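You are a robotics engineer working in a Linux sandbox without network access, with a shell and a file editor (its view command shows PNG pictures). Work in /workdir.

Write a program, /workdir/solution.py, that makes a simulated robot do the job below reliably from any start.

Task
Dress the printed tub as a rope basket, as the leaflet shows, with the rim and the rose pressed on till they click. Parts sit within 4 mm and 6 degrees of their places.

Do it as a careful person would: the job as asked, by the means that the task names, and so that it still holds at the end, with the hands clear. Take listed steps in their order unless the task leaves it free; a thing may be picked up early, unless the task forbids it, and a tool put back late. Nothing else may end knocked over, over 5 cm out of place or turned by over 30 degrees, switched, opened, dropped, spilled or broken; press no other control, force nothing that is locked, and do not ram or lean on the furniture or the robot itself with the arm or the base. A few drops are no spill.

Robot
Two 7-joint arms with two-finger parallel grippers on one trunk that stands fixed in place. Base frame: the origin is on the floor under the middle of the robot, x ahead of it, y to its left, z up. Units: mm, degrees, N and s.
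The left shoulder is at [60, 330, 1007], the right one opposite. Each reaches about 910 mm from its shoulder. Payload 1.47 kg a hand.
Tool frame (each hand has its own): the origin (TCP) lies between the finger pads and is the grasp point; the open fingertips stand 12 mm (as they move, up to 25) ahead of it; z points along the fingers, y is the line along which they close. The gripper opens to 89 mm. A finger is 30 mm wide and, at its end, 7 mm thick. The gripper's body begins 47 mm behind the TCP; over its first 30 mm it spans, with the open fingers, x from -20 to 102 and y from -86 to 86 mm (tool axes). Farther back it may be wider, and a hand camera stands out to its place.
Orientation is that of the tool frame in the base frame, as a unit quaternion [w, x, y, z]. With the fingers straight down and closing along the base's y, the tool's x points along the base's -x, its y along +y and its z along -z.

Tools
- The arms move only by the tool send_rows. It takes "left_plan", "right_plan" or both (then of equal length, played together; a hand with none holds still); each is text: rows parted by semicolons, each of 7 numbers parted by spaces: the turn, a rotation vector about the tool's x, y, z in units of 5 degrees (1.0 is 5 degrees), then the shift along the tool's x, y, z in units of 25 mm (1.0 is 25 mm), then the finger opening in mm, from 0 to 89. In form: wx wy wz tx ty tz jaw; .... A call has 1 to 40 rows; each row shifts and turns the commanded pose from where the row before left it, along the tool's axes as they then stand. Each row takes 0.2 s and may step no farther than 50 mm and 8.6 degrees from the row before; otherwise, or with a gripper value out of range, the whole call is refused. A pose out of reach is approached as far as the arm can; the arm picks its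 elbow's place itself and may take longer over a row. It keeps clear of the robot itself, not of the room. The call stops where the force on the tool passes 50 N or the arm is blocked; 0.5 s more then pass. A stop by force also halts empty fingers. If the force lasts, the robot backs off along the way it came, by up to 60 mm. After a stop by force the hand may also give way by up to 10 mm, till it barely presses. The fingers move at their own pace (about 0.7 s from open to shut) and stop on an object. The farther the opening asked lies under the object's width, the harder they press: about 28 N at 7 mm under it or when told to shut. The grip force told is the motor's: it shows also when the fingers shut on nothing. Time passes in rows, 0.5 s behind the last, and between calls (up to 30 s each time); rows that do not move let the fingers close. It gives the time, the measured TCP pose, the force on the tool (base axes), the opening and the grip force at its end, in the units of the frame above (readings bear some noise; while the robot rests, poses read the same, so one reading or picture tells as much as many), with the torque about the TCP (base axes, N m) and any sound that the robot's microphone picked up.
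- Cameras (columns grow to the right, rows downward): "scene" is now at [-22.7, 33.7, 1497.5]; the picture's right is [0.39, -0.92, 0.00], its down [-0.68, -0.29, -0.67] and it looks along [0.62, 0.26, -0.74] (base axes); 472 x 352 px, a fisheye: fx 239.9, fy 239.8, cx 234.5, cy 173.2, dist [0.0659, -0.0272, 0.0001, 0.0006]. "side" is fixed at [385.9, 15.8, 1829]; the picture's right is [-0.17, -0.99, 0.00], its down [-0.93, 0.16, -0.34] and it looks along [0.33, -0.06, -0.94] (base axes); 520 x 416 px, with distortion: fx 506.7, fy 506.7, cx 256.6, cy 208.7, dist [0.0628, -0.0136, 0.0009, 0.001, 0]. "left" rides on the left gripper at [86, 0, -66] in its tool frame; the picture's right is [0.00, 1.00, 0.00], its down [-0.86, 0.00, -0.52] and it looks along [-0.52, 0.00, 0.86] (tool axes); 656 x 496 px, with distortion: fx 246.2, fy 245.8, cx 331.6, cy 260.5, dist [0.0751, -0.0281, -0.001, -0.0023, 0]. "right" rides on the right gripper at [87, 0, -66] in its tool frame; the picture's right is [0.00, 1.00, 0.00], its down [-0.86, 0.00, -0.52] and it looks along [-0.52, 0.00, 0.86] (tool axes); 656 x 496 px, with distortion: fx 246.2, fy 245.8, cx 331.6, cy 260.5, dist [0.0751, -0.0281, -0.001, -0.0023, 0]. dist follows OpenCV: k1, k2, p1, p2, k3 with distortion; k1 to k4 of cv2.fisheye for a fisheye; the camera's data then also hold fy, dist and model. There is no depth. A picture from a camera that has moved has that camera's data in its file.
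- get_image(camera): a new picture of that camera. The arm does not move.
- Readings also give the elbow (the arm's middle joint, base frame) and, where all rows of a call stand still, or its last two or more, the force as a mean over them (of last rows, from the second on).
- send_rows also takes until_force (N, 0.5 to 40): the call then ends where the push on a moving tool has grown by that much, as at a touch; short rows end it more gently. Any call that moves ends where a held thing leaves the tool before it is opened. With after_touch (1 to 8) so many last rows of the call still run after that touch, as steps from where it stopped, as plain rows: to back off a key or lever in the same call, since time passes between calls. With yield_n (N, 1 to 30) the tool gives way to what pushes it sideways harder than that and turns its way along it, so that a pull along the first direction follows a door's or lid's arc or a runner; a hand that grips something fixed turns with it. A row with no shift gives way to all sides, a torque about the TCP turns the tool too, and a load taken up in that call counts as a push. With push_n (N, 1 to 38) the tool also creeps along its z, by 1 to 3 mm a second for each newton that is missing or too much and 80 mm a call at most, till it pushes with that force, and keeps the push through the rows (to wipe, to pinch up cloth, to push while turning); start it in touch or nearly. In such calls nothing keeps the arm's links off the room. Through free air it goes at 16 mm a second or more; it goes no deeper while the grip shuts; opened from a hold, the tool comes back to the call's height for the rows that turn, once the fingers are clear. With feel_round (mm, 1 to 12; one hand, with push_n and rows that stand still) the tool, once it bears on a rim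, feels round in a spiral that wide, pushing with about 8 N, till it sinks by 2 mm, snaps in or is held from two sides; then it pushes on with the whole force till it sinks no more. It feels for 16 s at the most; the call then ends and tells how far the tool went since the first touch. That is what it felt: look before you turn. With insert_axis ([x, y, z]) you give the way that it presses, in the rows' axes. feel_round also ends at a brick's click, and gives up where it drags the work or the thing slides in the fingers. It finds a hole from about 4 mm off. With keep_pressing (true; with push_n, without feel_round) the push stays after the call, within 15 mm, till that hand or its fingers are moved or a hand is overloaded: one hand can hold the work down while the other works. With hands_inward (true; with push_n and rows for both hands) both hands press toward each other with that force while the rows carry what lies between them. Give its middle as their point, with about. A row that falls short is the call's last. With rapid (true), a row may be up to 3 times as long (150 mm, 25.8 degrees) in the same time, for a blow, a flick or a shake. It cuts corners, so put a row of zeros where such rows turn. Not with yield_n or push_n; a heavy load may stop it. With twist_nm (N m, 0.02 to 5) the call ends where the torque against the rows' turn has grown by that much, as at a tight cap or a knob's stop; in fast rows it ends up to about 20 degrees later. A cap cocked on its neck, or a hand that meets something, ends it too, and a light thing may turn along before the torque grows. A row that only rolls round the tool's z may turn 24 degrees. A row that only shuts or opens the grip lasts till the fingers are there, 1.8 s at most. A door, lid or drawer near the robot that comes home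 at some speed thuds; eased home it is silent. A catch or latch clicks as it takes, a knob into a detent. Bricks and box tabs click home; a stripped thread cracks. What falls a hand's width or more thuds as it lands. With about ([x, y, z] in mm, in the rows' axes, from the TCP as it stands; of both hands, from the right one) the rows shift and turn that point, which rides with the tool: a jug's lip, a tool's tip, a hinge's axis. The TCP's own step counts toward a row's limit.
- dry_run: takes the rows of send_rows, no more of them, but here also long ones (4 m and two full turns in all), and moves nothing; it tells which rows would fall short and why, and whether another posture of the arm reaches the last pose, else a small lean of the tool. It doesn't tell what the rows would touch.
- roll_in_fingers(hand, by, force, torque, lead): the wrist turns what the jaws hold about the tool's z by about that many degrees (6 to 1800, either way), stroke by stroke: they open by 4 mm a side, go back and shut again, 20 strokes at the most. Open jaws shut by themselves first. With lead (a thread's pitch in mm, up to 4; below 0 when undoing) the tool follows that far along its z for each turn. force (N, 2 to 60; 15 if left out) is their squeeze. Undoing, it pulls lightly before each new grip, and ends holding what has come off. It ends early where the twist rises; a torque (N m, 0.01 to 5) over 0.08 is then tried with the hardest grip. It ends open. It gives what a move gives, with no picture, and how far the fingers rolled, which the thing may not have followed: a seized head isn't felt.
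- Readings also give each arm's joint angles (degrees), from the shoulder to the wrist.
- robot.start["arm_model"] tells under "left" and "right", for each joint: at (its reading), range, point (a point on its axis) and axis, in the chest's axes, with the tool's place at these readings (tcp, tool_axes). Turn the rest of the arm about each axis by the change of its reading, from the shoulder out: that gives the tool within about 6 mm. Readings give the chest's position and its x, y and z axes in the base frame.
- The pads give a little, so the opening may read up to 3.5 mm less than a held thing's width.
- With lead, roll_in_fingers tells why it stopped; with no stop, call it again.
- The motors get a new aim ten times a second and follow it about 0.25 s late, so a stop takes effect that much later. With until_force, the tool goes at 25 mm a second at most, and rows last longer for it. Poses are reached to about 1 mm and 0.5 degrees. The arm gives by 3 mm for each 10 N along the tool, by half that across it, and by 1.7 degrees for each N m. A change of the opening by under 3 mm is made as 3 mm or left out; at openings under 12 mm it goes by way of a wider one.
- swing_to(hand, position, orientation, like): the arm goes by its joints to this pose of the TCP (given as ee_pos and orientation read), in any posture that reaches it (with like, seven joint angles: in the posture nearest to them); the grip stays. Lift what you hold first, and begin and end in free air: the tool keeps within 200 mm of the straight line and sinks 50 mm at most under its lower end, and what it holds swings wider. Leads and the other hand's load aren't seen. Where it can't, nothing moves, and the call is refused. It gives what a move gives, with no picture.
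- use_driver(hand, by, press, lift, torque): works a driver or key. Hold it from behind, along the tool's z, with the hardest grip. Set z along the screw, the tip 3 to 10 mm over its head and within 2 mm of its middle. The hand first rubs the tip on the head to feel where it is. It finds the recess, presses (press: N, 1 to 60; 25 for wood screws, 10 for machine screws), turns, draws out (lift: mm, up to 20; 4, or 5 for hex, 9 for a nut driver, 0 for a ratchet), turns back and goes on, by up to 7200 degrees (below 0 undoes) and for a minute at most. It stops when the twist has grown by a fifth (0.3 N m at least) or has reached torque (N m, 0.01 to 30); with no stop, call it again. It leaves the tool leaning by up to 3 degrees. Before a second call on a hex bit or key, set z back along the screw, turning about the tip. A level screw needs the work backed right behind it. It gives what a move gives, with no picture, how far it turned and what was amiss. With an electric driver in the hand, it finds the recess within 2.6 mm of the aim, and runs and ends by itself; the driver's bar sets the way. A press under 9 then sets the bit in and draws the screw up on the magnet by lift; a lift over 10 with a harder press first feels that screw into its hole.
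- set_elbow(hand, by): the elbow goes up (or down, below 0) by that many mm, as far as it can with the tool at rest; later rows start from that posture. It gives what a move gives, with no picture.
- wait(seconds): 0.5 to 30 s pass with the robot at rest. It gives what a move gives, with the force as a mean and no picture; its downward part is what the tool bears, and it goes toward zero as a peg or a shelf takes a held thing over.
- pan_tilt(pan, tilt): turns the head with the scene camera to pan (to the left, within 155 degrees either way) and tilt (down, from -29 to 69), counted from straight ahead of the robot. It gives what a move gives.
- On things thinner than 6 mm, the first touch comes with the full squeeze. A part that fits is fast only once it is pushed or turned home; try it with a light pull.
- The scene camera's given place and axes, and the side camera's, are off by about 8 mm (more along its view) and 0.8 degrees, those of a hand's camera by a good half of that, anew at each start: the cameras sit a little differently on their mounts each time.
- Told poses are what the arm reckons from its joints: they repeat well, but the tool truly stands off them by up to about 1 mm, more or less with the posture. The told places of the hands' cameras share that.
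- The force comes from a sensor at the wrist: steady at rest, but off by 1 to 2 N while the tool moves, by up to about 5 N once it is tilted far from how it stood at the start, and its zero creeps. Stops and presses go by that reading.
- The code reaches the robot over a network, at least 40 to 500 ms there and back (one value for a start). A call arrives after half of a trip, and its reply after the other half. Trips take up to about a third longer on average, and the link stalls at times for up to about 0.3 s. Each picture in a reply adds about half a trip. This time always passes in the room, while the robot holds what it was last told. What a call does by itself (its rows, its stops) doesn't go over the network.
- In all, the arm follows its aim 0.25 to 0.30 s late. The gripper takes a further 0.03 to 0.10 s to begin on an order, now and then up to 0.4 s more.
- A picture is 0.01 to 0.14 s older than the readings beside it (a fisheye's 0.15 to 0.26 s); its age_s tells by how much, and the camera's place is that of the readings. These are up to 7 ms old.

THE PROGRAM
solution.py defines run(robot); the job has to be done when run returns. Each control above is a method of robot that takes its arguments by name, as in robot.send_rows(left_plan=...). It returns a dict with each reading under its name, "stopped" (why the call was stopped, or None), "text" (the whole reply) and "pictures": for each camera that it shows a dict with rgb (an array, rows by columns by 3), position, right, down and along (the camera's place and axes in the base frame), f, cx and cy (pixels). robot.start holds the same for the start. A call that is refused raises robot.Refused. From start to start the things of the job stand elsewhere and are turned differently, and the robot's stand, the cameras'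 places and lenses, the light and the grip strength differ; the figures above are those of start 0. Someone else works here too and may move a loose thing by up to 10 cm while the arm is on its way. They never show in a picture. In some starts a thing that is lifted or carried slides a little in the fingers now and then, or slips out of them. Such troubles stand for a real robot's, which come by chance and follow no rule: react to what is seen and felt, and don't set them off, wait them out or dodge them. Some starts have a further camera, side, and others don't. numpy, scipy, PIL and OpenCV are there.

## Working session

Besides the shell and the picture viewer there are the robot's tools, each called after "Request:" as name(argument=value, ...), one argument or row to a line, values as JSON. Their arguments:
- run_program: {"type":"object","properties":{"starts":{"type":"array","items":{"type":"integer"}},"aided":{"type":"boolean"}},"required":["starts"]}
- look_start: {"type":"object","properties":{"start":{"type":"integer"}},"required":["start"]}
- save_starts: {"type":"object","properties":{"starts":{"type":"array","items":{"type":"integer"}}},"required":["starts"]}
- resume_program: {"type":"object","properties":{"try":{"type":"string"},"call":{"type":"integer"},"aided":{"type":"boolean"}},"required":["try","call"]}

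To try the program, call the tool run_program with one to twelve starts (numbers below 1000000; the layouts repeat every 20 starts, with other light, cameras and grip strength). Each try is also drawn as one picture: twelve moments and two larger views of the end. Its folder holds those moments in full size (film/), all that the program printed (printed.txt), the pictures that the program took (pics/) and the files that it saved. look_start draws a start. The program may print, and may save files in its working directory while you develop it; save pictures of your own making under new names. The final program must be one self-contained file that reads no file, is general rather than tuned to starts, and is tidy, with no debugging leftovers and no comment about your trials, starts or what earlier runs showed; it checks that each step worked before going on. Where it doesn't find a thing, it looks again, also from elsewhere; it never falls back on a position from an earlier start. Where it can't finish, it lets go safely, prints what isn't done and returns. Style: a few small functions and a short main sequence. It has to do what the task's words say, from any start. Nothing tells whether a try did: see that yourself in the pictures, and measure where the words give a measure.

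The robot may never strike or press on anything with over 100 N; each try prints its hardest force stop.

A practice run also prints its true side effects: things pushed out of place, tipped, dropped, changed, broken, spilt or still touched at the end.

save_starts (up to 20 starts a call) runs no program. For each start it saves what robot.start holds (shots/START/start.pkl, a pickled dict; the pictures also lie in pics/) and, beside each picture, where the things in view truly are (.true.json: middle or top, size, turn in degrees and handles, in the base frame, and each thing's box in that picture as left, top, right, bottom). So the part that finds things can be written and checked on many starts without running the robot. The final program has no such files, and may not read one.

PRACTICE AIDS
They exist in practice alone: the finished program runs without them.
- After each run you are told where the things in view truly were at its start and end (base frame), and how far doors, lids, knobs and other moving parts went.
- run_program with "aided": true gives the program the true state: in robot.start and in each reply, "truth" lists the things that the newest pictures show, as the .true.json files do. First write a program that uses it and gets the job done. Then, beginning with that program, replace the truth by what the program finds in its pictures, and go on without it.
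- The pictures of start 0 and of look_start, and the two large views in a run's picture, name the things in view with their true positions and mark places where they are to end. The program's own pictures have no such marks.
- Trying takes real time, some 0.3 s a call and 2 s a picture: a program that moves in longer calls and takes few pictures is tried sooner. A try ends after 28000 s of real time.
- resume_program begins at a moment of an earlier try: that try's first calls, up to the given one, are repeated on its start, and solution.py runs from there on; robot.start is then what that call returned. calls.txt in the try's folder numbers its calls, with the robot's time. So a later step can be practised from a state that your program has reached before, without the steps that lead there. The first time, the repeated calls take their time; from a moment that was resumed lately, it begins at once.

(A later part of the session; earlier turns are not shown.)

View /workdir/v/a.png

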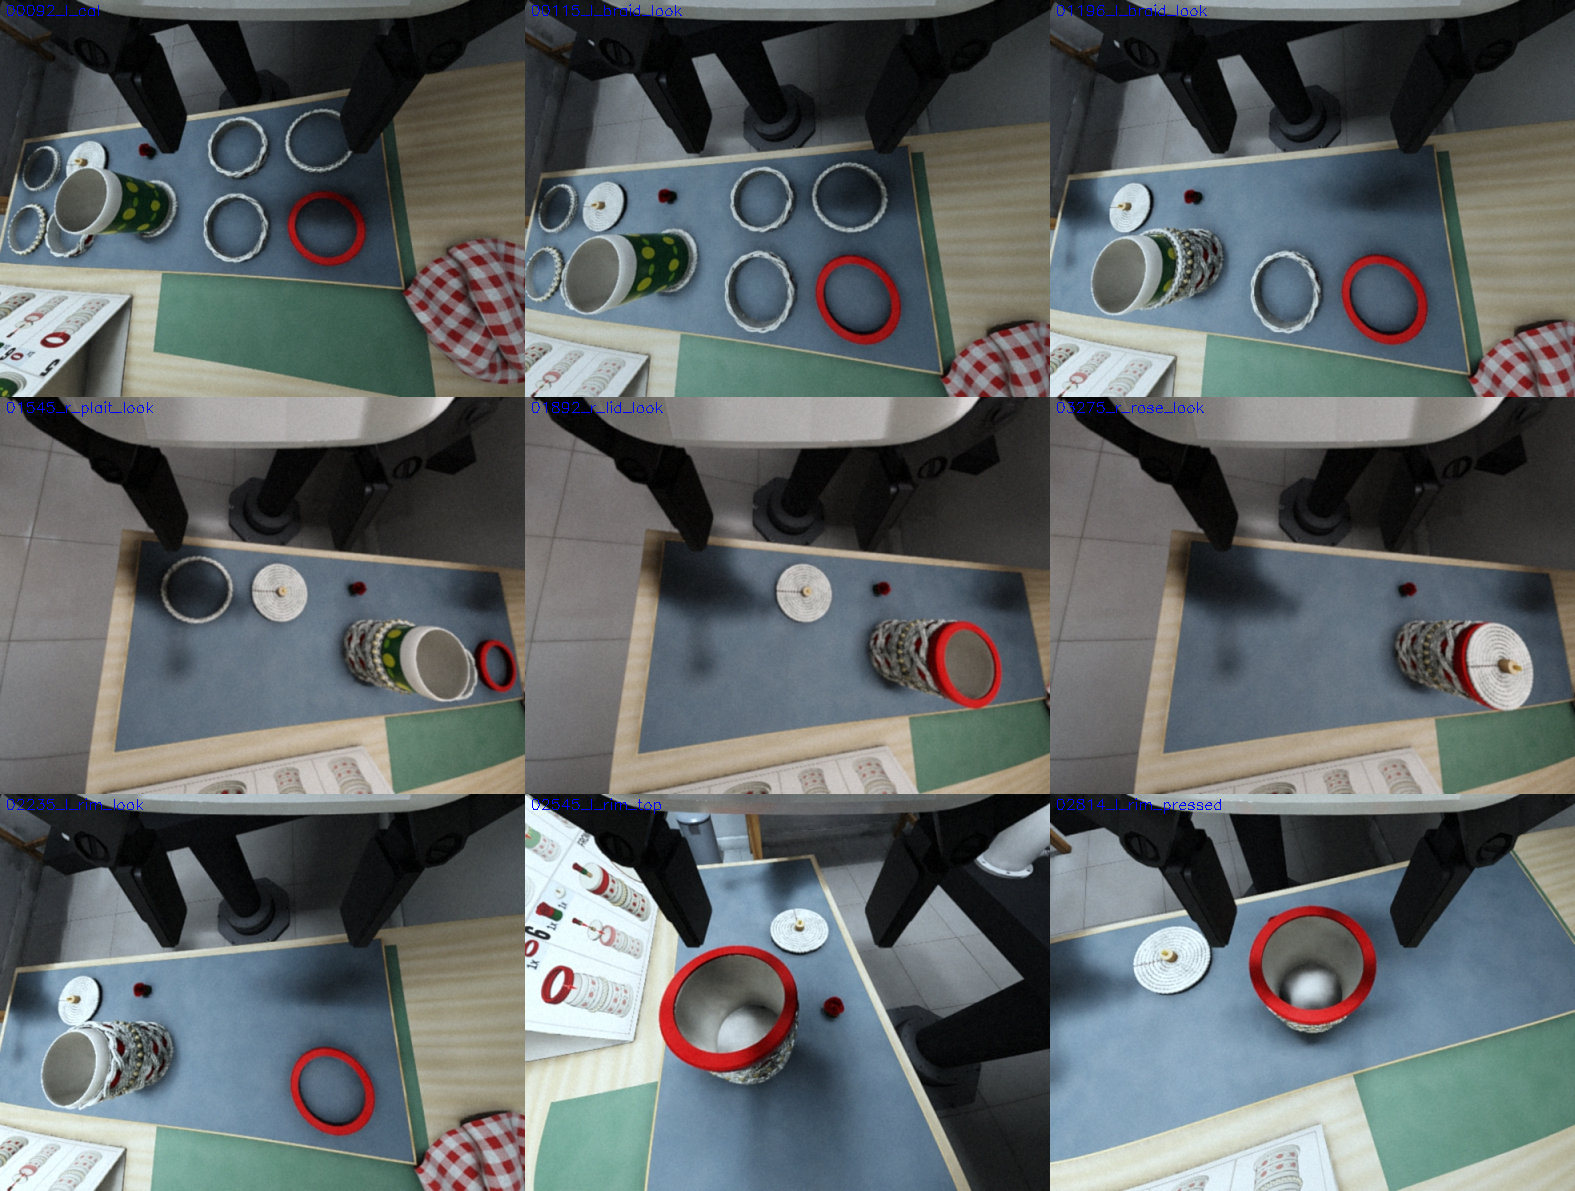

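View /workdir/v/b.png

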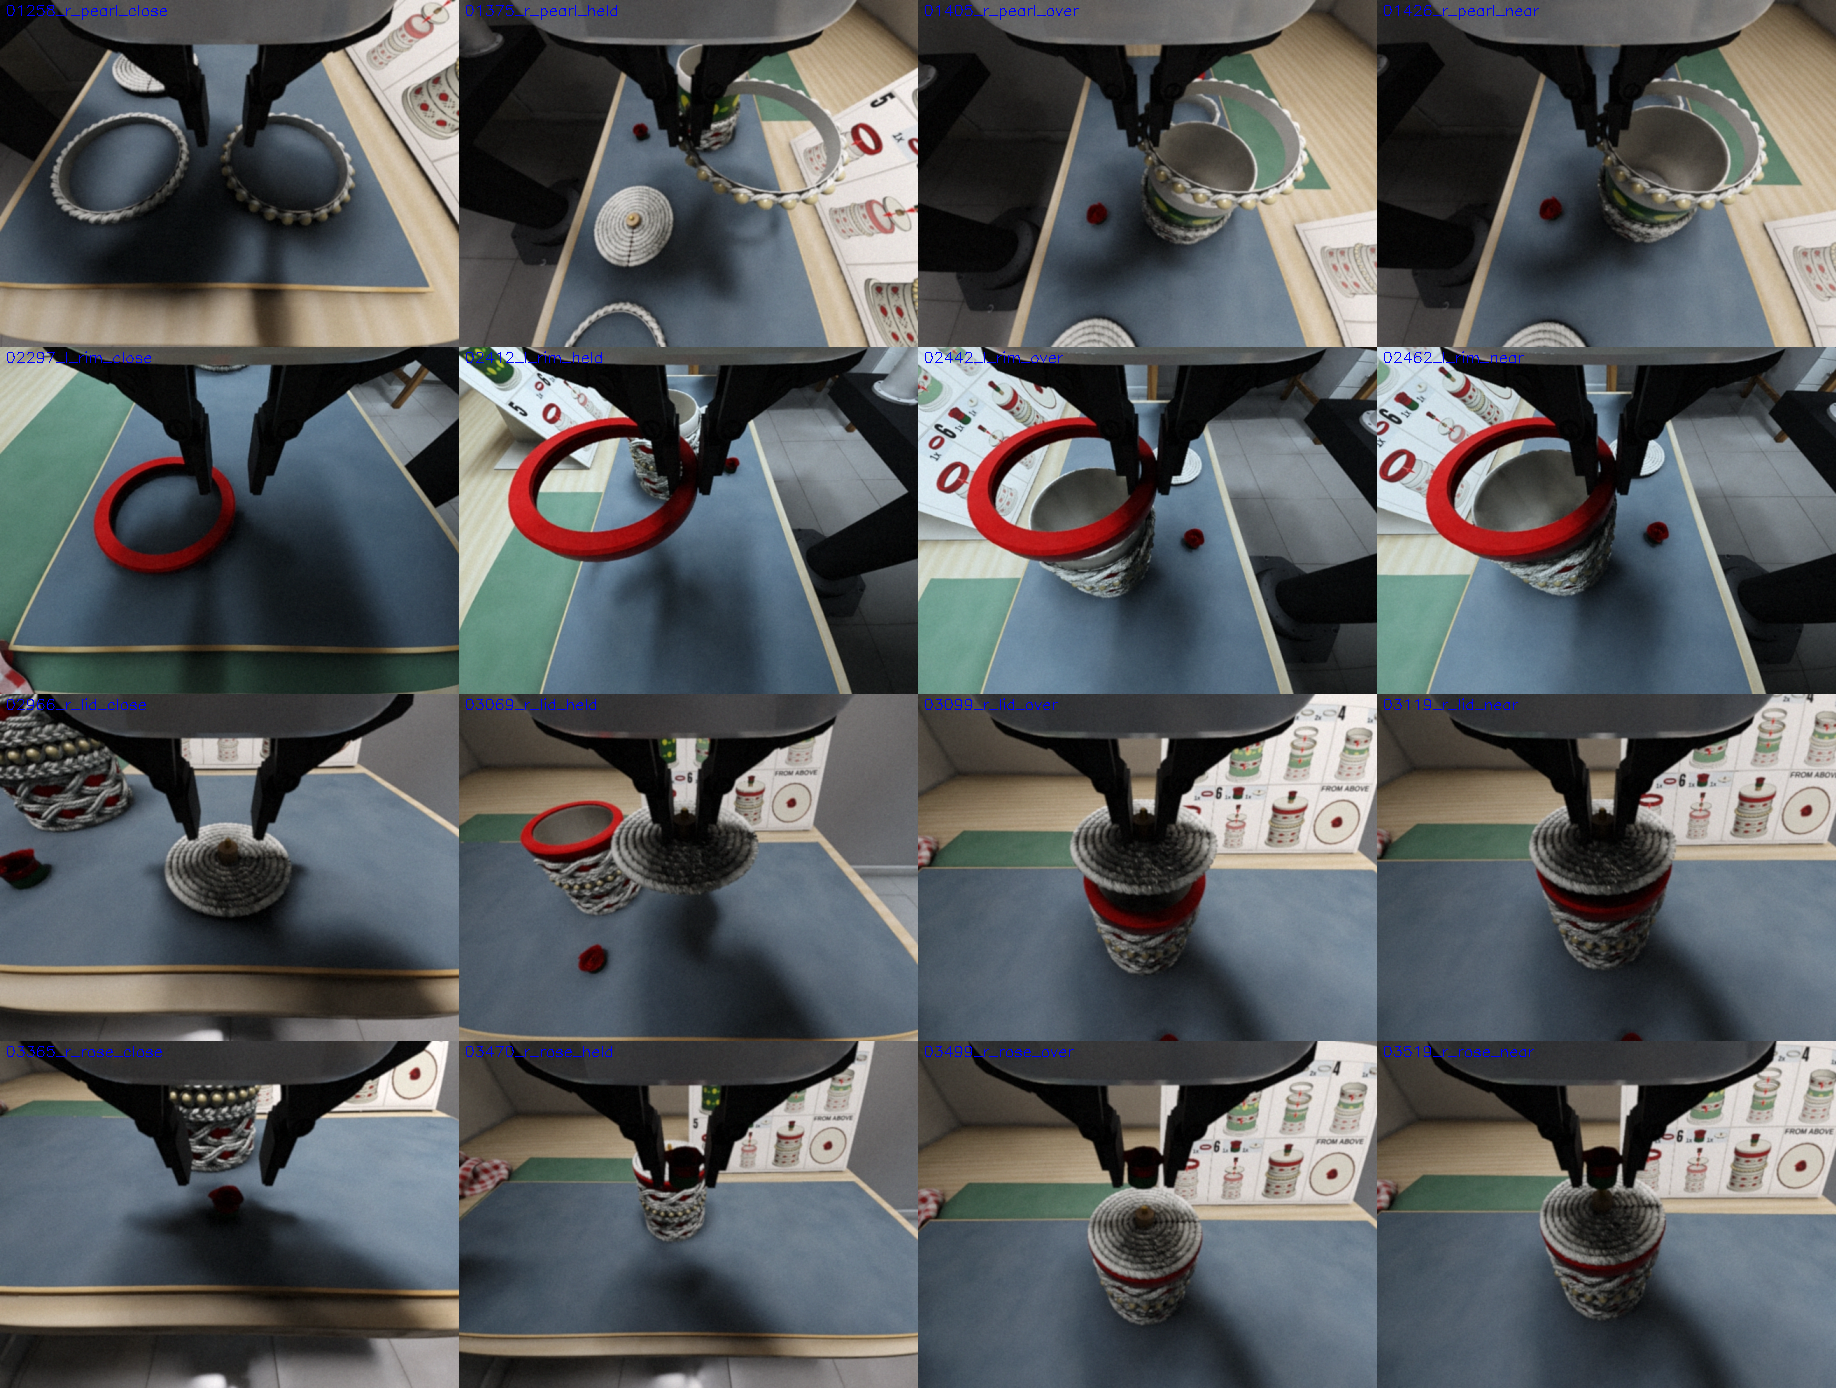

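Request:
run_program(
  starts=[0,1,4,5,6,7],
  aided=true,
)

```text
start 0: the program ran to its end; ended at 279 s after 236 calls; force stops 0; side effects: none; picture: runs/015_start0/film.png
truly, at the start (base frame, mm): printed tub middle [712.0, 0.0, 816.0], turned -90.0 degrees; braid hoop middle [602.0, 190.0, 761.0], turned -90.0 degrees; braid hoop middle [752.0, -190.0, 761.0], turned -90.0 degrees; plait hoop middle [602.0, 340.0, 755.0], turned -90.0 degrees; pearl hoop middle [752.0, -340.0, 756.0], turned -90.0 degrees; plait hoop middle [602.0, -340.0, 755.0], turned -90.0 degrees; braid hoop middle [752.0, 190.0, 761.0], turned -90.0 degrees; coiled tub lid middle [602.0, -190.0, 765.0], turned -90.0 degrees; satin rim middle [752.0, 340.0, 757.0], turned -90.0 degrees; rose knob middle [587.0, -20.0, 762.0], turned -90.0 degrees; grey work board middle [677.0, 0.0, 744.0], turned -90.0 degrees
truly, at the end (base frame, mm): printed tub middle [714.0, 0.0, 816.0], turned -90.0 degrees; braid hoop middle [715.0, 0.0, 769.0], turned -87.0 degrees; braid hoop middle [715.0, 0.0, 794.0], turned -90.0 degrees; plait hoop middle [640.0, 112.0, 755.0], turned 94.0 degrees; pearl hoop middle [752.0, -340.0, 756.0], turned -90.0 degrees; plait hoop middle [602.0, -340.0, 755.0], turned -90.0 degrees; braid hoop middle [713.0, 0.0, 819.0], turned -88.0 degrees; coiled tub lid middle [602.0, -190.0, 765.0], turned -90.0 degrees; satin rim middle [714.0, 0.0, 879.0], turned -89.0 degrees; rose knob middle [587.0, -20.0, 762.0], turned -90.0 degrees; grey work board middle [677.0, 0.0, 744.0], turned -90.0 degrees; leaflet middle [992.0, -237.0, 873.0], turned -88.0 degrees
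 joint 4 at its end (1 is at the shoul']
   close ('rose knob', [587.0, -20.0, 762.0], -90.0, 0, [749.0, 776.0])
   t257.3 right [ 676.9 -128.2  982.5] err [  95.8 -108.2  203.8] F [0.4 0.2 0.4] w 51.7 ['right hand out of reach, approached as far as the arm can: row 2 (row 2: joint 4 at its end (1 is at the shoul']
   width 0.0
   t262.3 right [ 676.4 -130.3  991.1] err [ 76.4 169.7 -18.9] F [0.2 0.7 0.2] w 88.4 ['right hand out of reach, approached as far as the arm can: row 1 (row 1: joint 4 at its end (1 is at the shoul']
== rose right 262.3
   look ('rose knob', [587.0, -20.0, 762.0], -90.0, 0, [749.0, 776.0])
   t263.4 right [ 672.7 -124.   989.8] err [  91.6 -104.    41.1] F [0.5 0.4 0. ] w 51.7 ['right hand out of reach, approached as far as the arm can: row 2 (row 2: joint 4 at its end (1 is at the shoul']
   t264.3 right [ 672.6 -121.   986.8] err [  91.5 -101.   169.1] F [0.5 0.4 0. ] w 51.7 ['right hand out of reach, approached as far as the arm can: row 1 (row 1: joint 4 at its end (1 is at the shoul']
   close ('rose knob', [587.0, -20.0, 762.0], -90.0, 0, [749.0, 776.0])
   t265.5 right [ 671.4 -118.   982.2] err [ 90.3 -98.  203.5] F [0.4 0.  0.2] w 51.7 ['right hand out of reach, approached as far as the arm can: row 2 (row 2: joint 4 at its end (1 is at the shoul']
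   width 0.0
   t270.5 right [ 671.3 -121.7  990.8] err [ 71.3 178.3 -19.2] F [0.6 0.5 0.1] w 88.8 ['right hand out of reach, approached as far as the arm can: row 1 (row 1: joint 4 at its end (1 is at the shoul']
== rose right 270.5
   look ('rose knob', [587.0, -20.0, 762.0], -90.0, 0, [749.0, 776.0])
   t271.7 right [ 668.  -114.8  989.8] err [ 86.9 -94.8  41.1] F [0.4 0.1 0.2] w 52.1 ['right hand out of reach, approached as far as the arm can: row 2 (row 2: joint 4 at its end (1 is at the shoul']
   t272.5 right [ 666.9 -111.3  985.5] err [ 85.8 -91.3 167.8] F [0.4 0.6 0.4] w 52.1 ['right hand out of reach, approached as far as the arm can: row 1 (row 1: joint 4 at its end (1 is at the shoul']
   close ('rose knob', [587.0, -20.0, 762.0], -90.0, 0, [749.0, 776.0])
   t273.7 right [ 665.5 -108.4  981.6] err [ 84.4 -88.4 202.9] F [ 0.5  0.5 -0.1] w 52.1 ['right hand out of reach, approached as far as the arm can: row 2 (row 2: joint 4 at its end (1 is at the shoul']
   width 0.0
   t278.8 right [ 665.3 -113.3  991.3] err [ 65.3 186.7 -18.7] F [0.5 0.7 0.1] w 88.4 ['right hand out of reach, approached as far as the arm can: row 1 (row 1: joint 4 at its end (1 is at the shoul']

start 1: the program ran to its end; ended at 323 s after 218 calls; force stops 0; side effects: none; picture: runs/015_start1/film.png
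truly, at the start (base frame, mm): printed tub middle [712.0, 0.0, 816.0], turned -90.0 degrees; braid hoop middle [602.0, 190.0, 761.0], turned -90.0 degrees; braid hoop middle [752.0, -190.0, 761.0], turned -90.0 degrees; plait hoop middle [602.0, 340.0, 755.0], turned -90.0 degrees; pearl hoop middle [752.0, -340.0, 756.0], turned -90.0 degrees; plait hoop middle [602.0, -340.0, 755.0], turned -90.0 degrees; braid hoop middle [752.0, 190.0, 761.0], turned -90.0 degrees; coiled tub lid middle [602.0, -190.0, 765.0], turned -90.0 degrees; satin rim middle [752.0, 340.0, 757.0], turned -90.0 degrees; rose knob middle [587.0, -20.0, 762.0], turned -90.0 degrees
truly, at the end (base frame, mm): printed tub middle [714.0, 0.0, 816.0], turned -90.0 degrees; braid hoop middle [714.0, 0.0, 769.0], turned -90.0 degrees; braid hoop middle [715.0, 0.0, 794.0], turned -87.0 degrees; plait hoop middle [712.0, 1.0, 813.0], turned -90.0 degrees; pearl hoop middle [714.0, 1.0, 826.0], turned -91.0 degrees; plait hoop middle [713.0, 0.0, 839.0], turned -92.0 degrees; braid hoop middle [712.0, 1.0, 857.0], turned -86.0 degrees; coiled tub lid middle [712.0, 0.0, 896.0], turned -90.0 degrees; satin rim middle [714.0, 0.0, 879.0], turned -90.0 degrees; rose knob middle [712.0, 0.0, 919.0], turned -90.0 degrees; grey work board middle [677.0, 0.0, 744.0], turned -90.0 degrees; leaflet middle [973.0, -237.0, 873.0], turned -89.0 degrees
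 782.0])
   after ('braid hoop', [714.0, 0.0, 794.0], -87.0, 0, [782.0, 807.0])
   after ('plait hoop', [712.0, 1.0, 813.0], -90.0, 0, [807.0, 819.0])
   after ('pearl hoop', [713.0, 1.0, 826.0], -91.0, 0, [819.0, 833.0])
   after ('plait hoop', [713.0, 0.0, 839.0], -92.0, 0, [833.0, 845.0])
   after ('braid hoop', [711.0, 0.0, 857.0], -86.0, 0, [845.0, 870.0])
   after ('coiled tub lid', [712.0, -1.0, 896.0], -91.0, 0, [880.0, 912.0])
   after ('satin rim', [713.0, 0.0, 879.0], -90.0, 0, [871.0, 887.0])
== rose right 279.0
   look ('rose knob', [587.0, -20.0, 762.0], -90.0, 0, [749.0, 776.0])
   close ('rose knob', [587.0, -20.0, 762.0], -90.0, 0, [749.0, 776.0])
   width 31.3
   grip ('rose knob', [587.0, -20.0, 763.0], -90.0, 1, [749.0, 777.0])
   held ('rose knob', [586.0, -20.0, 957.0], -91.0, 1, [944.0, 971.0])
      nominal [586.9 -19.7 943.7]
   over ('rose knob', [712.0, 0.0, 957.0], -91.0, 1, [943.0, 971.0])
      nominal [712.9  -0.1 942.9]
   near ('rose knob', [712.0, -1.0, 935.0], -91.0, 1, [921.0, 949.0])
   t303.3 right [706.8  -0.6 935.9] err [-0.3  0.8  3.7] F [ 0.3 -0.3  1.1] w 31.3 ['stopped in row 11 (right hand): the force on the tool changed by as much as was asked; the commanded pose now ']
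   t304.8 right [707.1  -0.5 935.7] err [0.3 0.1 3.8] F [-1.2 -0.9  5.1] w 31.3 []
   t306.2 right [707.3  -0.4 935.5] err [0.5 0.2 3.8] F [-0.8 -1.3  8.8] w 31.3 []
   t307.6 right [707.5  -0.2 935.5] err [0.7 0.4 4. ] F [-2.3 -2.1 13.1] w 31.3 []
   t309.0 right [707.5  -0.4 935.4] err [0.7 0.2 3.9] F [-1.6 -1.2 15.5] w 31.3 []
   t310.5 right [707.3  -0.4 934.6] err [0.5 0.2 3.2] F [-0.3 -1.  18. ] w 31.3 ['heard: snap']
   t312.1 right [707.3  -0.1 935.3] err [ -2.2  -0.6 -19.3] F [0.8 0.1 0.1] w 31.3 []
   back [ 0.5  0.5 -0.6] [0.8 0.1 0.1]
   after ('printed tub', [714.0, 0.0, 816.0], -90.0, 0, [749.0, 884.0])
   after ('braid hoop', [714.0, 0.0, 769.0], -90.0, 0, [757.0, 782.0])
   after ('braid hoop', [715.0, 0.0, 794.0], -87.0, 0, [782.0, 807.0])
   after ('plait hoop', [712.0, 1.0, 813.0], -90.0, 0, [807.0, 819.0])
   after ('pearl hoop', [714.0, 1.0, 826.0], -91.0, 0, [819.0, 833.0])
   after ('plait hoop', [713.0, 0.0, 839.0], -92.0, 0, [833.0, 845.0])
   after ('braid hoop', [712.0, 1.0, 857.0], -86.0, 0, [845.0, 870.0])
   after ('coiled tub lid', [712.0, 0.0, 896.0], -90.0, 0, [880.0, 912.0])
   after ('satin rim', [714.0, 0.0, 879.0], -90.0, 0, [871.0, 887.0])
   after ('rose knob', [712.0, 0.0, 919.0], -90.0, 0, [905.0, 932.0])

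start 4: the program ran to its end; ended at 362 s after 231 calls; force stops 0; side effects: dt rose on the floor; picture: runs/015_start4/film.png
truly, at the start (base frame, mm): printed tub middle [712.0, 0.0, 816.0], turned -90.0 degrees; braid hoop middle [602.0, 190.0, 761.0], turned -90.0 degrees; braid hoop middle [752.0, -190.0, 761.0], turned -90.0 degrees; plait hoop middle [602.0, 340.0, 755.0], turned -90.0 degrees; pearl hoop middle [752.0, -340.0, 756.0], turned -90.0 degrees; plait hoop middle [602.0, -340.0, 755.0], turned -90.0 degrees; braid hoop middle [752.0, 190.0, 761.0], turned -90.0 degrees; coiled tub lid middle [602.0, -190.0, 765.0], turned -90.0 degrees; satin rim middle [752.0, 340.0, 757.0], turned -90.0 degrees; rose knob middle [587.0, -20.0, 762.0], turned -90.0 degrees; grey work board middle [677.0, 0.0, 744.0], turned -90.0 degrees
truly, at the end (base frame, mm): printed tub middle [715.0, 7.0, 816.0], turned -89.0 degrees; braid hoop middle [715.0, 8.0, 769.0], turned -88.0 degrees; braid hoop middle [727.0, -151.0, 761.0], turned 103.0 degrees; plait hoop middle [602.0, 340.0, 755.0], turned -90.0 degrees; pearl hoop middle [763.0, -101.0, 773.0], turned 73.0 degrees; plait hoop middle [644.0, 49.0, 803.0], turned 12.0 degrees; braid hoop middle [752.0, 190.0, 761.0], turned -90.0 degrees; coiled tub lid middle [640.0, -76.0, 776.0], turned -85.0 degrees; satin rim middle [752.0, 340.0, 757.0], turned -90.0 degrees; rose knob middle [351.0, 236.0, 14.0], turned -13.0 degrees; grey work board middle [677.0, 0.0, 744.0], turned -90.0 degrees; leaflet middle [993.0, -236.0, 873.0], turned -85.0 degrees
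t the other arm; sho', 'stops so far: 1']
   over ('rose knob', [627.0, -4.0, 954.0], -87.0, 2, [940.0, 968.0])
      nominal [626.6  -5.5 940.1]
   t319.5 right [656.5 -80.  950.1] err [ 5.8 -6.5  2.3] F [-0.3 -0.3  0. ] w 31.2 ['stops so far: 1']
   near ('rose knob', [662.0, -80.0, 934.0], -94.0, 2, [920.0, 948.0])
   t323.1 right [656.1 -79.8 931.3] err [-0.4  0.2  0.2] F [-0.2 -0.2  0.3] w 31.2 ['stops so far: 1']
   t324.8 right [656.1 -79.7 926.7] err [ 0.   0.1 -0.6] F [-0.3 -0.3  0.2] w 31.2 ['stops so far: 1']
   t326.4 right [656.2 -79.6 922.7] err [0.1 0.2 0. ] F [-0.3 -0.3  0.1] w 31.2 ['stops so far: 1']
   t328.1 right [656.2 -79.3 918.9] err [0.1 0.5 0.2] F [-0.2 -0.1  0.2] w 31.2 ['stops so far: 1']
   t329.8 right [656.8 -80.4 915.3] err [ 0.7 -0.6  0.4] F [-0.2 -0.6  0. ] w 31.2 ['stops so far: 1']
   t331.5 right [655.8 -79.9 911.1] err [-0.3 -0.1 -0.2] F [ 0.  -0.3  0.1] w 31.2 ['stops so far: 1']
   t333.2 right [656.1 -79.8 907.1] err [0. 0. 0.] F [-0.1 -0.1  0.4] w 31.2 ['stops so far: 1']
   t334.9 right [656.3 -79.9 902.8] err [ 0.2 -0.1 -0.3] F [-0.2 -0.3  0.1] w 31.2 ['stops so far: 1']
   t336.5 right [656.3 -79.7 899. ] err [0.2 0.1 0.2] F [-0.1 -0.2  0.2] w 31.2 ['stops so far: 1']
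   t338.2 right [656.  -79.7 895.4] err [-0.1  0.1  0.4] F [-0.1 -0.4  0.1] w 31.2 ['stops so far: 1']
   t339.9 right [656.2 -79.5 891.1] err [ 0.1  0.3 -0.3] F [-0.2 -0.3  0.1] w 31.2 ['stops so far: 1']
   t341.6 right [655.9 -80.7 887.6] err [-0.2 -0.9  0.5] F [-0.1 -0.5  0.2] w 31.2 ['stops so far: 1']
   t343.2 right [656.3 -79.3 882.9] err [ 0.2  0.5 -0.7] F [-0.2 -0.4  0.2] w 31.2 ['stops so far: 1']
   t344.9 right [655.8 -79.7 879.5] err [-0.3  0.1  0.6] F [-0.3 -0.3  0.3] w 31.2 ['stops so far: 1']
   t346.6 right [656.2 -79.6 875.2] err [ 0.1  0.2 -0.3] F [ 0.  -0.4  0.4] w 31.2 ['stops so far: 1']
   t349.7 right [656.9 -79.5 931.6] err [ 0.  -0.1  0.4] F [-0.3 -0.3  0.4] w 31.2 ['stops so far: 1']
   back [0.8 0.3 0.3] [-0.3 -0.3  0.4]
   t351.4 right [657.1 -79.6 931.6] err [ 0.2 -0.1  0. ] F [-0.3 -0.4  0.5] w 46.4 ['heard: thud', 'stops so far: 1']
   t353.3 right [656.9 -80.  991. ] err [-0.2 -0.4 -0.6] F [ 0.  -0.3  0.2] w 46.4 ['stops so far: 1']
   after ('coiled tub lid', [640.0, -76.0, 776.0], -85.0, 16, [739.0, 814.0])
   t354.9 right [656.9 -80.  990.8] err [ 0.   0.  -0.2] F [ 0.  -0.3  0.2] w 46.4 ['stops so far: 1']
   t361.7 right [ 599.4 -299.4 1010.4] err [-0.6  0.6  0.4] F [-0.1 -0.1  0.1] w 88.8 ['stops so far: 1']

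start 5: the program ran to its end; ended at 355 s after 245 calls; force stops 0; side effects: none; picture: runs/015_start5/film.png
truly, at the start (base frame, mm): printed tub middle [712.0, 0.0, 816.0], turned -90.0 degrees; braid hoop middle [602.0, 190.0, 761.0], turned -90.0 degrees; braid hoop middle [752.0, -190.0, 761.0], turned -90.0 degrees; plait hoop middle [602.0, 340.0, 755.0], turned -90.0 degrees; pearl hoop middle [752.0, -340.0, 756.0], turned -90.0 degrees; plait hoop middle [602.0, -340.0, 755.0], turned -90.0 degrees; braid hoop middle [752.0, 190.0, 761.0], turned -90.0 degrees; coiled tub lid middle [602.0, -190.0, 765.0], turned -90.0 degrees; satin rim middle [752.0, 340.0, 757.0], turned -90.0 degrees; rose knob middle [587.0, -20.0, 762.0], turned -90.0 degrees
truly, at the end (base frame, mm): printed tub middle [713.0, 0.0, 816.0], turned -90.0 degrees; braid hoop middle [713.0, 2.0, 769.0], turned -91.0 degrees; braid hoop middle [713.0, 2.0, 794.0], turned -92.0 degrees; plait hoop middle [712.0, 0.0, 813.0], turned -91.0 degrees; pearl hoop middle [711.0, 0.0, 826.0], turned -90.0 degrees; plait hoop middle [712.0, 1.0, 839.0], turned -97.0 degrees; braid hoop middle [711.0, 0.0, 857.0], turned -89.0 degrees; coiled tub lid middle [713.0, 1.0, 896.0], turned -90.0 degrees; satin rim middle [713.0, 0.0, 879.0], turned -92.0 degrees; rose knob middle [713.0, 1.0, 919.0], turned -89.0 degrees; grey work board middle [677.0, 0.0, 744.0], turned -90.0 degrees; leaflet middle [997.0, -238.0, 873.0], turned -93.0 degrees
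 782.0])
   after ('braid hoop', [712.0, 1.0, 794.0], -92.0, 0, [782.0, 807.0])
   after ('plait hoop', [712.0, -1.0, 813.0], -91.0, 0, [807.0, 819.0])
   after ('pearl hoop', [711.0, 0.0, 826.0], -89.0, 0, [819.0, 833.0])
   after ('plait hoop', [711.0, 1.0, 839.0], -97.0, 0, [833.0, 845.0])
   after ('braid hoop', [711.0, -1.0, 857.0], -89.0, 0, [845.0, 870.0])
   after ('coiled tub lid', [712.0, 0.0, 896.0], -90.0, 0, [880.0, 912.0])
   after ('satin rim', [712.0, 0.0, 879.0], -92.0, 0, [871.0, 887.0])
== rose right 311.9
   look ('rose knob', [587.0, -20.0, 762.0], -90.0, 0, [749.0, 776.0])
   close ('rose knob', [587.0, -20.0, 762.0], -90.0, 0, [749.0, 776.0])
   width 31.2
   grip ('rose knob', [587.0, -21.0, 763.0], -90.0, 0, [749.0, 776.0])
   held ('rose knob', [587.0, -22.0, 955.0], -90.0, 0, [942.0, 969.0])
      nominal [587.6 -20.9 942.3]
   over ('rose knob', [711.0, 0.0, 955.0], -90.0, 0, [942.0, 969.0])
      nominal [711.9   0.1 942.3]
   near ('rose knob', [712.0, 0.0, 933.0], -90.0, 1, [919.0, 947.0])
   t335.6 right [706.9   1.3 936.6] err [0.7 0.8 5.5] F [0.1 0.1 0.6] w 31.2 ['stopped in row 11 (right hand): the force on the tool changed by as much as was asked; the commanded pose now ']
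   t337.1 right [707.2   1.6 936.4] err [0.3 0.3 3.8] F [-1.  -0.5  4.3] w 31.2 []
   t338.5 right [707.4   1.7 936.3] err [0.5 0.4 3.9] F [-1.4 -1.   7.8] w 31.2 []
   t339.9 right [707.8   1.5 936.3] err [0.9 0.2 4. ] F [-2.5 -0.7 11.6] w 31.2 []
   t341.3 right [707.6   1.4 936.1] err [0.7 0.1 3.8] F [-0.9 -0.3 15.5] w 31.2 []
   t342.7 right [707.3   1.3 935.2] err [0.4 0.  3.1] F [-1.2 -1.5 17.4] w 31.2 ['heard: snap']
   t344.4 right [707.1   1.5 936.3] err [ -2.6  -0.8 -18.9] F [-0.2 -0.3 -0.8] w 31.2 []
   back [ 0.2  0.2 -0.3] [-0.2 -0.3 -0.8]
   after ('printed tub', [713.0, 0.0, 816.0], -90.0, 0, [749.0, 884.0])
   after ('braid hoop', [713.0, 2.0, 769.0], -91.0, 0, [757.0, 782.0])
   after ('braid hoop', [713.0, 2.0, 794.0], -92.0, 0, [782.0, 807.0])
   after ('plait hoop', [712.0, 0.0, 813.0], -91.0, 0, [807.0, 819.0])
   after ('pearl hoop', [711.0, 0.0, 826.0], -90.0, 0, [819.0, 833.0])
   after ('plait hoop', [712.0, 1.0, 839.0], -97.0, 0, [833.0, 845.0])
   after ('braid hoop', [711.0, 0.0, 857.0], -89.0, 0, [845.0, 870.0])
   after ('coiled tub lid', [713.0, 1.0, 896.0], -90.0, 0, [880.0, 912.0])
   after ('satin rim', [713.0, 0.0, 879.0], -92.0, 0, [871.0, 887.0])
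   after ('rose knob', [713.0, 1.0, 919.0], -89.0, 0, [905.0, 932.0])

start 6: the program ran to its end; ended at 394 s after 232 calls; force stops 0; side effects: none; picture: runs/015_start6/film.png
truly, at the start (base frame, mm): printed tub middle [712.0, 0.0, 816.0], turned -90.0 degrees; braid hoop middle [602.0, 190.0, 761.0], turned -90.0 degrees; braid hoop middle [752.0, -190.0, 761.0], turned -90.0 degrees; plait hoop middle [602.0, 340.0, 755.0], turned -90.0 degrees; pearl hoop middle [752.0, -340.0, 756.0], turned -90.0 degrees; plait hoop middle [602.0, -340.0, 755.0], turned -90.0 degrees; braid hoop middle [752.0, 190.0, 761.0], turned -90.0 degrees; coiled tub lid middle [602.0, -190.0, 765.0], turned -90.0 degrees; satin rim middle [752.0, 340.0, 757.0], turned -90.0 degrees; rose knob middle [587.0, -20.0, 762.0], turned -90.0 degrees; grey work board middle [677.0, 0.0, 744.0], turned -90.0 degrees
truly, at the end (base frame, mm): printed tub middle [713.0, -1.0, 816.0], turned -90.0 degrees; braid hoop middle [713.0, 0.0, 769.0], turned -92.0 degrees; braid hoop middle [715.0, -1.0, 794.0], turned -86.0 degrees; plait hoop middle [712.0, -1.0, 813.0], turned -88.0 degrees; pearl hoop middle [712.0, 0.0, 826.0], turned -92.0 degrees; plait hoop middle [712.0, -1.0, 839.0], turned -90.0 degrees; braid hoop middle [712.0, -1.0, 857.0], turned -86.0 degrees; coiled tub lid middle [713.0, -1.0, 896.0], turned -90.0 degrees; satin rim middle [713.0, -1.0, 879.0], turned -90.0 degrees; rose knob middle [713.0, -1.0, 919.0], turned -90.0 degrees; grey work board middle [677.0, 0.0, 744.0], turned -90.0 degrees; leaflet middle [982.0, -236.0, 873.0], turned -89.0 degrees
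('braid hoop', [714.0, -2.0, 794.0], -86.0, 0, [782.0, 807.0])
   after ('plait hoop', [711.0, -1.0, 813.0], -88.0, 0, [807.0, 819.0])
   after ('pearl hoop', [711.0, -1.0, 826.0], -92.0, 0, [819.0, 833.0])
   after ('plait hoop', [712.0, -1.0, 839.0], -90.0, 0, [833.0, 845.0])
   after ('braid hoop', [711.0, -1.0, 857.0], -86.0, 0, [845.0, 870.0])
   after ('coiled tub lid', [712.0, -1.0, 896.0], -90.0, 0, [880.0, 912.0])
   after ('satin rim', [713.0, -1.0, 879.0], -90.0, 0, [871.0, 887.0])
== rose right 344.2
   look ('rose knob', [587.0, -20.0, 762.0], -90.0, 0, [749.0, 776.0])
   close ('rose knob', [587.0, -20.0, 762.0], -90.0, 0, [749.0, 776.0])
   width 31.4
   grip ('rose knob', [587.0, -21.0, 763.0], -90.0, 0, [749.0, 776.0])
   held ('rose knob', [586.0, -20.0, 957.0], -90.0, 0, [943.0, 971.0])
      nominal [586.2 -19.3 943.5]
   over ('rose knob', [713.0, -2.0, 957.0], -90.0, 0, [943.0, 970.0])
      nominal [713.7  -1.1 943.6]
   near ('rose knob', [712.0, -1.0, 935.0], -90.0, 0, [921.0, 948.0])
   t371.6 right [706.6  -0.4 935.8] err [-0.1  0.4  3.6] F [0.1 0.1 0.2] w 31.4 ['stopped in row 11 (right hand): the force on the tool changed by as much as was asked; the commanded pose now ']
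   t373.2 right [706.9  -0.1 935.7] err [0.3 0.3 3.9] F [-0.8 -0.5  4.1] w 31.4 []
   t374.8 right [707.2  -0.2 935.8] err [0.6 0.2 4.1] F [-1.7 -0.3  7.8] w 31.4 []
   t376.4 right [707.4  -0.2 935.6] err [0.8 0.2 3.8] F [-1.8 -1.1 11.2] w 31.4 []
   t378.0 right [707.2  -0.3 935.5] err [0.6 0.1 3.9] F [-0.4 -0.2 14.2] w 31.4 []
   t379.6 right [707.2  -0.2 934.5] err [0.6 0.2 3. ] F [-1.5 -1.1 17.2] w 31.4 ['heard: snap']
   t381.4 right [707.1  -0.3 935.6] err [ -2.4  -0.9 -18.9] F [ 0.2  0.4 -1. ] w 31.4 []
   back [ 0.5  0.1 -0.2] [ 0.2  0.4 -1. ]
   after ('printed tub', [713.0, -1.0, 816.0], -90.0, 0, [749.0, 884.0])
   after ('braid hoop', [713.0, 0.0, 769.0], -92.0, 0, [757.0, 782.0])
   after ('braid hoop', [715.0, -1.0, 794.0], -86.0, 0, [782.0, 807.0])
   after ('plait hoop', [712.0, -1.0, 813.0], -88.0, 0, [807.0, 819.0])
   after ('pearl hoop', [712.0, 0.0, 826.0], -92.0, 0, [819.0, 833.0])
   after ('plait hoop', [712.0, -1.0, 839.0], -90.0, 0, [833.0, 845.0])
   after ('braid hoop', [712.0, -1.0, 857.0], -86.0, 0, [845.0, 870.0])
   after ('coiled tub lid', [713.0, -1.0, 896.0], -90.0, 0, [880.0, 912.0])
   after ('satin rim', [713.0, -1.0, 879.0], -90.0, 0, [871.0, 887.0])
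   after ('rose knob', [713.0, -1.0, 919.0], -90.0, 0, [905.0, 932.0])

start 7: the program ran to its end; ended at 345 s after 243 calls; force stops 0; side effects: none; picture: runs/015_start7/film.png
truly, at the start (base frame, mm): printed tub middle [712.0, 0.0, 816.0], turned -90.0 degrees; braid hoop middle [602.0, 190.0, 761.0], turned -90.0 degrees; braid hoop middle [752.0, -190.0, 761.0], turned -90.0 degrees; plait hoop middle [602.0, 340.0, 755.0], turned -90.0 degrees; pearl hoop middle [752.0, -340.0, 756.0], turned -90.0 degrees; plait hoop middle [602.0, -340.0, 755.0], turned -90.0 degrees; braid hoop middle [752.0, 190.0, 761.0], turned -90.0 degrees; coiled tub lid middle [602.0, -190.0, 765.0], turned -90.0 degrees; satin rim middle [752.0, 340.0, 757.0], turned -90.0 degrees; rose knob middle [587.0, -20.0, 762.0], turned -90.0 degrees; grey work board middle [677.0, 0.0, 744.0], turned -90.0 degrees
truly, at the end (base frame, mm): printed tub middle [723.0, 0.0, 816.0], turned -90.0 degrees; braid hoop middle [723.0, -1.0, 769.0], turned -92.0 degrees; braid hoop middle [723.0, -1.0, 794.0], turned -90.0 degrees; plait hoop middle [722.0, -2.0, 813.0], turned -91.0 degrees; pearl hoop middle [721.0, 0.0, 826.0], turned -91.0 degrees; plait hoop middle [721.0, 0.0, 839.0], turned -90.0 degrees; braid hoop middle [721.0, -1.0, 857.0], turned -93.0 degrees; coiled tub lid middle [721.0, -1.0, 896.0], turned -90.0 degrees; satin rim middle [723.0, 0.0, 879.0], turned -90.0 degrees; rose knob middle [721.0, -1.0, 919.0], turned -90.0 degrees; grey work board middle [677.0, 0.0, 744.0], turned -90.0 degrees; leaflet middle [971.0, -237.0, 873.0], turned -91.0 degrees
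0.0, 0, [880.0, 912.0])
   after ('satin rim', [723.0, -1.0, 879.0], -90.0, 0, [871.0, 887.0])
   t310.1 right [683.7 -81.9 995. ] err [ 83.7 218.1 -15. ] F [ 0.6 -0.5  0.2] w 88.9 ['right hand out of reach, approached as far as the arm can: row 8 (row 8: the arm is stretched; short by 5.0 mm']
== rose right 310.1
   look ('rose knob', [587.0, -20.0, 762.0], -90.0, 0, [749.0, 776.0])
   close ('rose knob', [587.0, -20.0, 762.0], -90.0, 0, [749.0, 776.0])
   width 31.2
   grip ('rose knob', [587.0, -19.0, 763.0], -90.0, 1, [749.0, 777.0])
   held ('rose knob', [586.0, -20.0, 957.0], -90.0, 0, [943.0, 970.0])
      nominal [586.1 -20.3 942.5]
   over ('rose knob', [724.0, -1.0, 957.0], -90.0, 1, [943.0, 971.0])
      nominal [723.9  -1.2 942.7]
   near ('rose knob', [720.0, -1.0, 935.0], -90.0, 0, [921.0, 948.0])
   t330.2 right [714.7  -1.4 935.7] err [ 0.2 -0.2  4.4] F [ 0.9 -0.3  1.2] w 31.2 ['stopped in row 11 (right hand): the force on the tool changed by as much as was asked; the commanded pose now ']
   t331.6 right [714.9  -1.1 935.5] err [0.2 0.3 3.8] F [ 0.2 -0.5  5.1] w 31.2 []
   t333.0 right [715.2  -1.1 935.4] err [0.5 0.3 3.9] F [ 0.  -0.2  8.2] w 31.2 []
   t334.4 right [715.6  -1.  935.1] err [0.9 0.4 3.7] F [-0.9 -0.5 12.2] w 31.2 []
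   t335.9 right [715.5  -1.  934.9] err [0.8 0.4 3.8] F [-0.3 -0.9 14.9] w 31.2 []
   t337.3 right [714.8  -1.  934.1] err [0.1 0.4 3.2] F [ 0.3 -1.1 18. ] w 31.2 ['heard: snap']
   t338.9 right [715.2  -0.8 935.2] err [ -2.   -1.2 -18.9] F [ 1.  -0.5 -0.2] w 31.2 []
   back [ 0.5  0.6 -0.5] [ 1.  -0.5 -0.2]
   after ('printed tub', [723.0, 0.0, 816.0], -90.0, 0, [749.0, 884.0])
   after ('braid hoop', [723.0, -1.0, 769.0], -92.0, 0, [757.0, 782.0])
   after ('braid hoop', [723.0, -1.0, 794.0], -90.0, 0, [782.0, 807.0])
   after ('plait hoop', [722.0, -2.0, 813.0], -91.0, 0, [807.0, 819.0])
   after ('pearl hoop', [721.0, 0.0, 826.0], -91.0, 0, [819.0, 833.0])
   after ('plait hoop', [721.0, 0.0, 839.0], -90.0, 0, [833.0, 845.0])
   after ('braid hoop', [721.0, -1.0, 857.0], -93.0, 0, [845.0, 870.0])
   after ('coiled tub lid', [721.0, -1.0, 896.0], -90.0, 0, [880.0, 912.0])
   after ('satin rim', [723.0, 0.0, 879.0], -90.0, 0, [871.0, 887.0])
   after ('rose knob', [721.0, -1.0, 919.0], -90.0, 0, [905.0, 932.0])
   t344.9 right [688.5 -66.6 998.1] err [ 88.5 233.4 -11.9] F [ 0.7 -0.4  0.2] w 88.9 ['right hand out of reach, approached as far as the arm can: row 7 (row 7: the arm is stretched; short by 10.0 m']
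```

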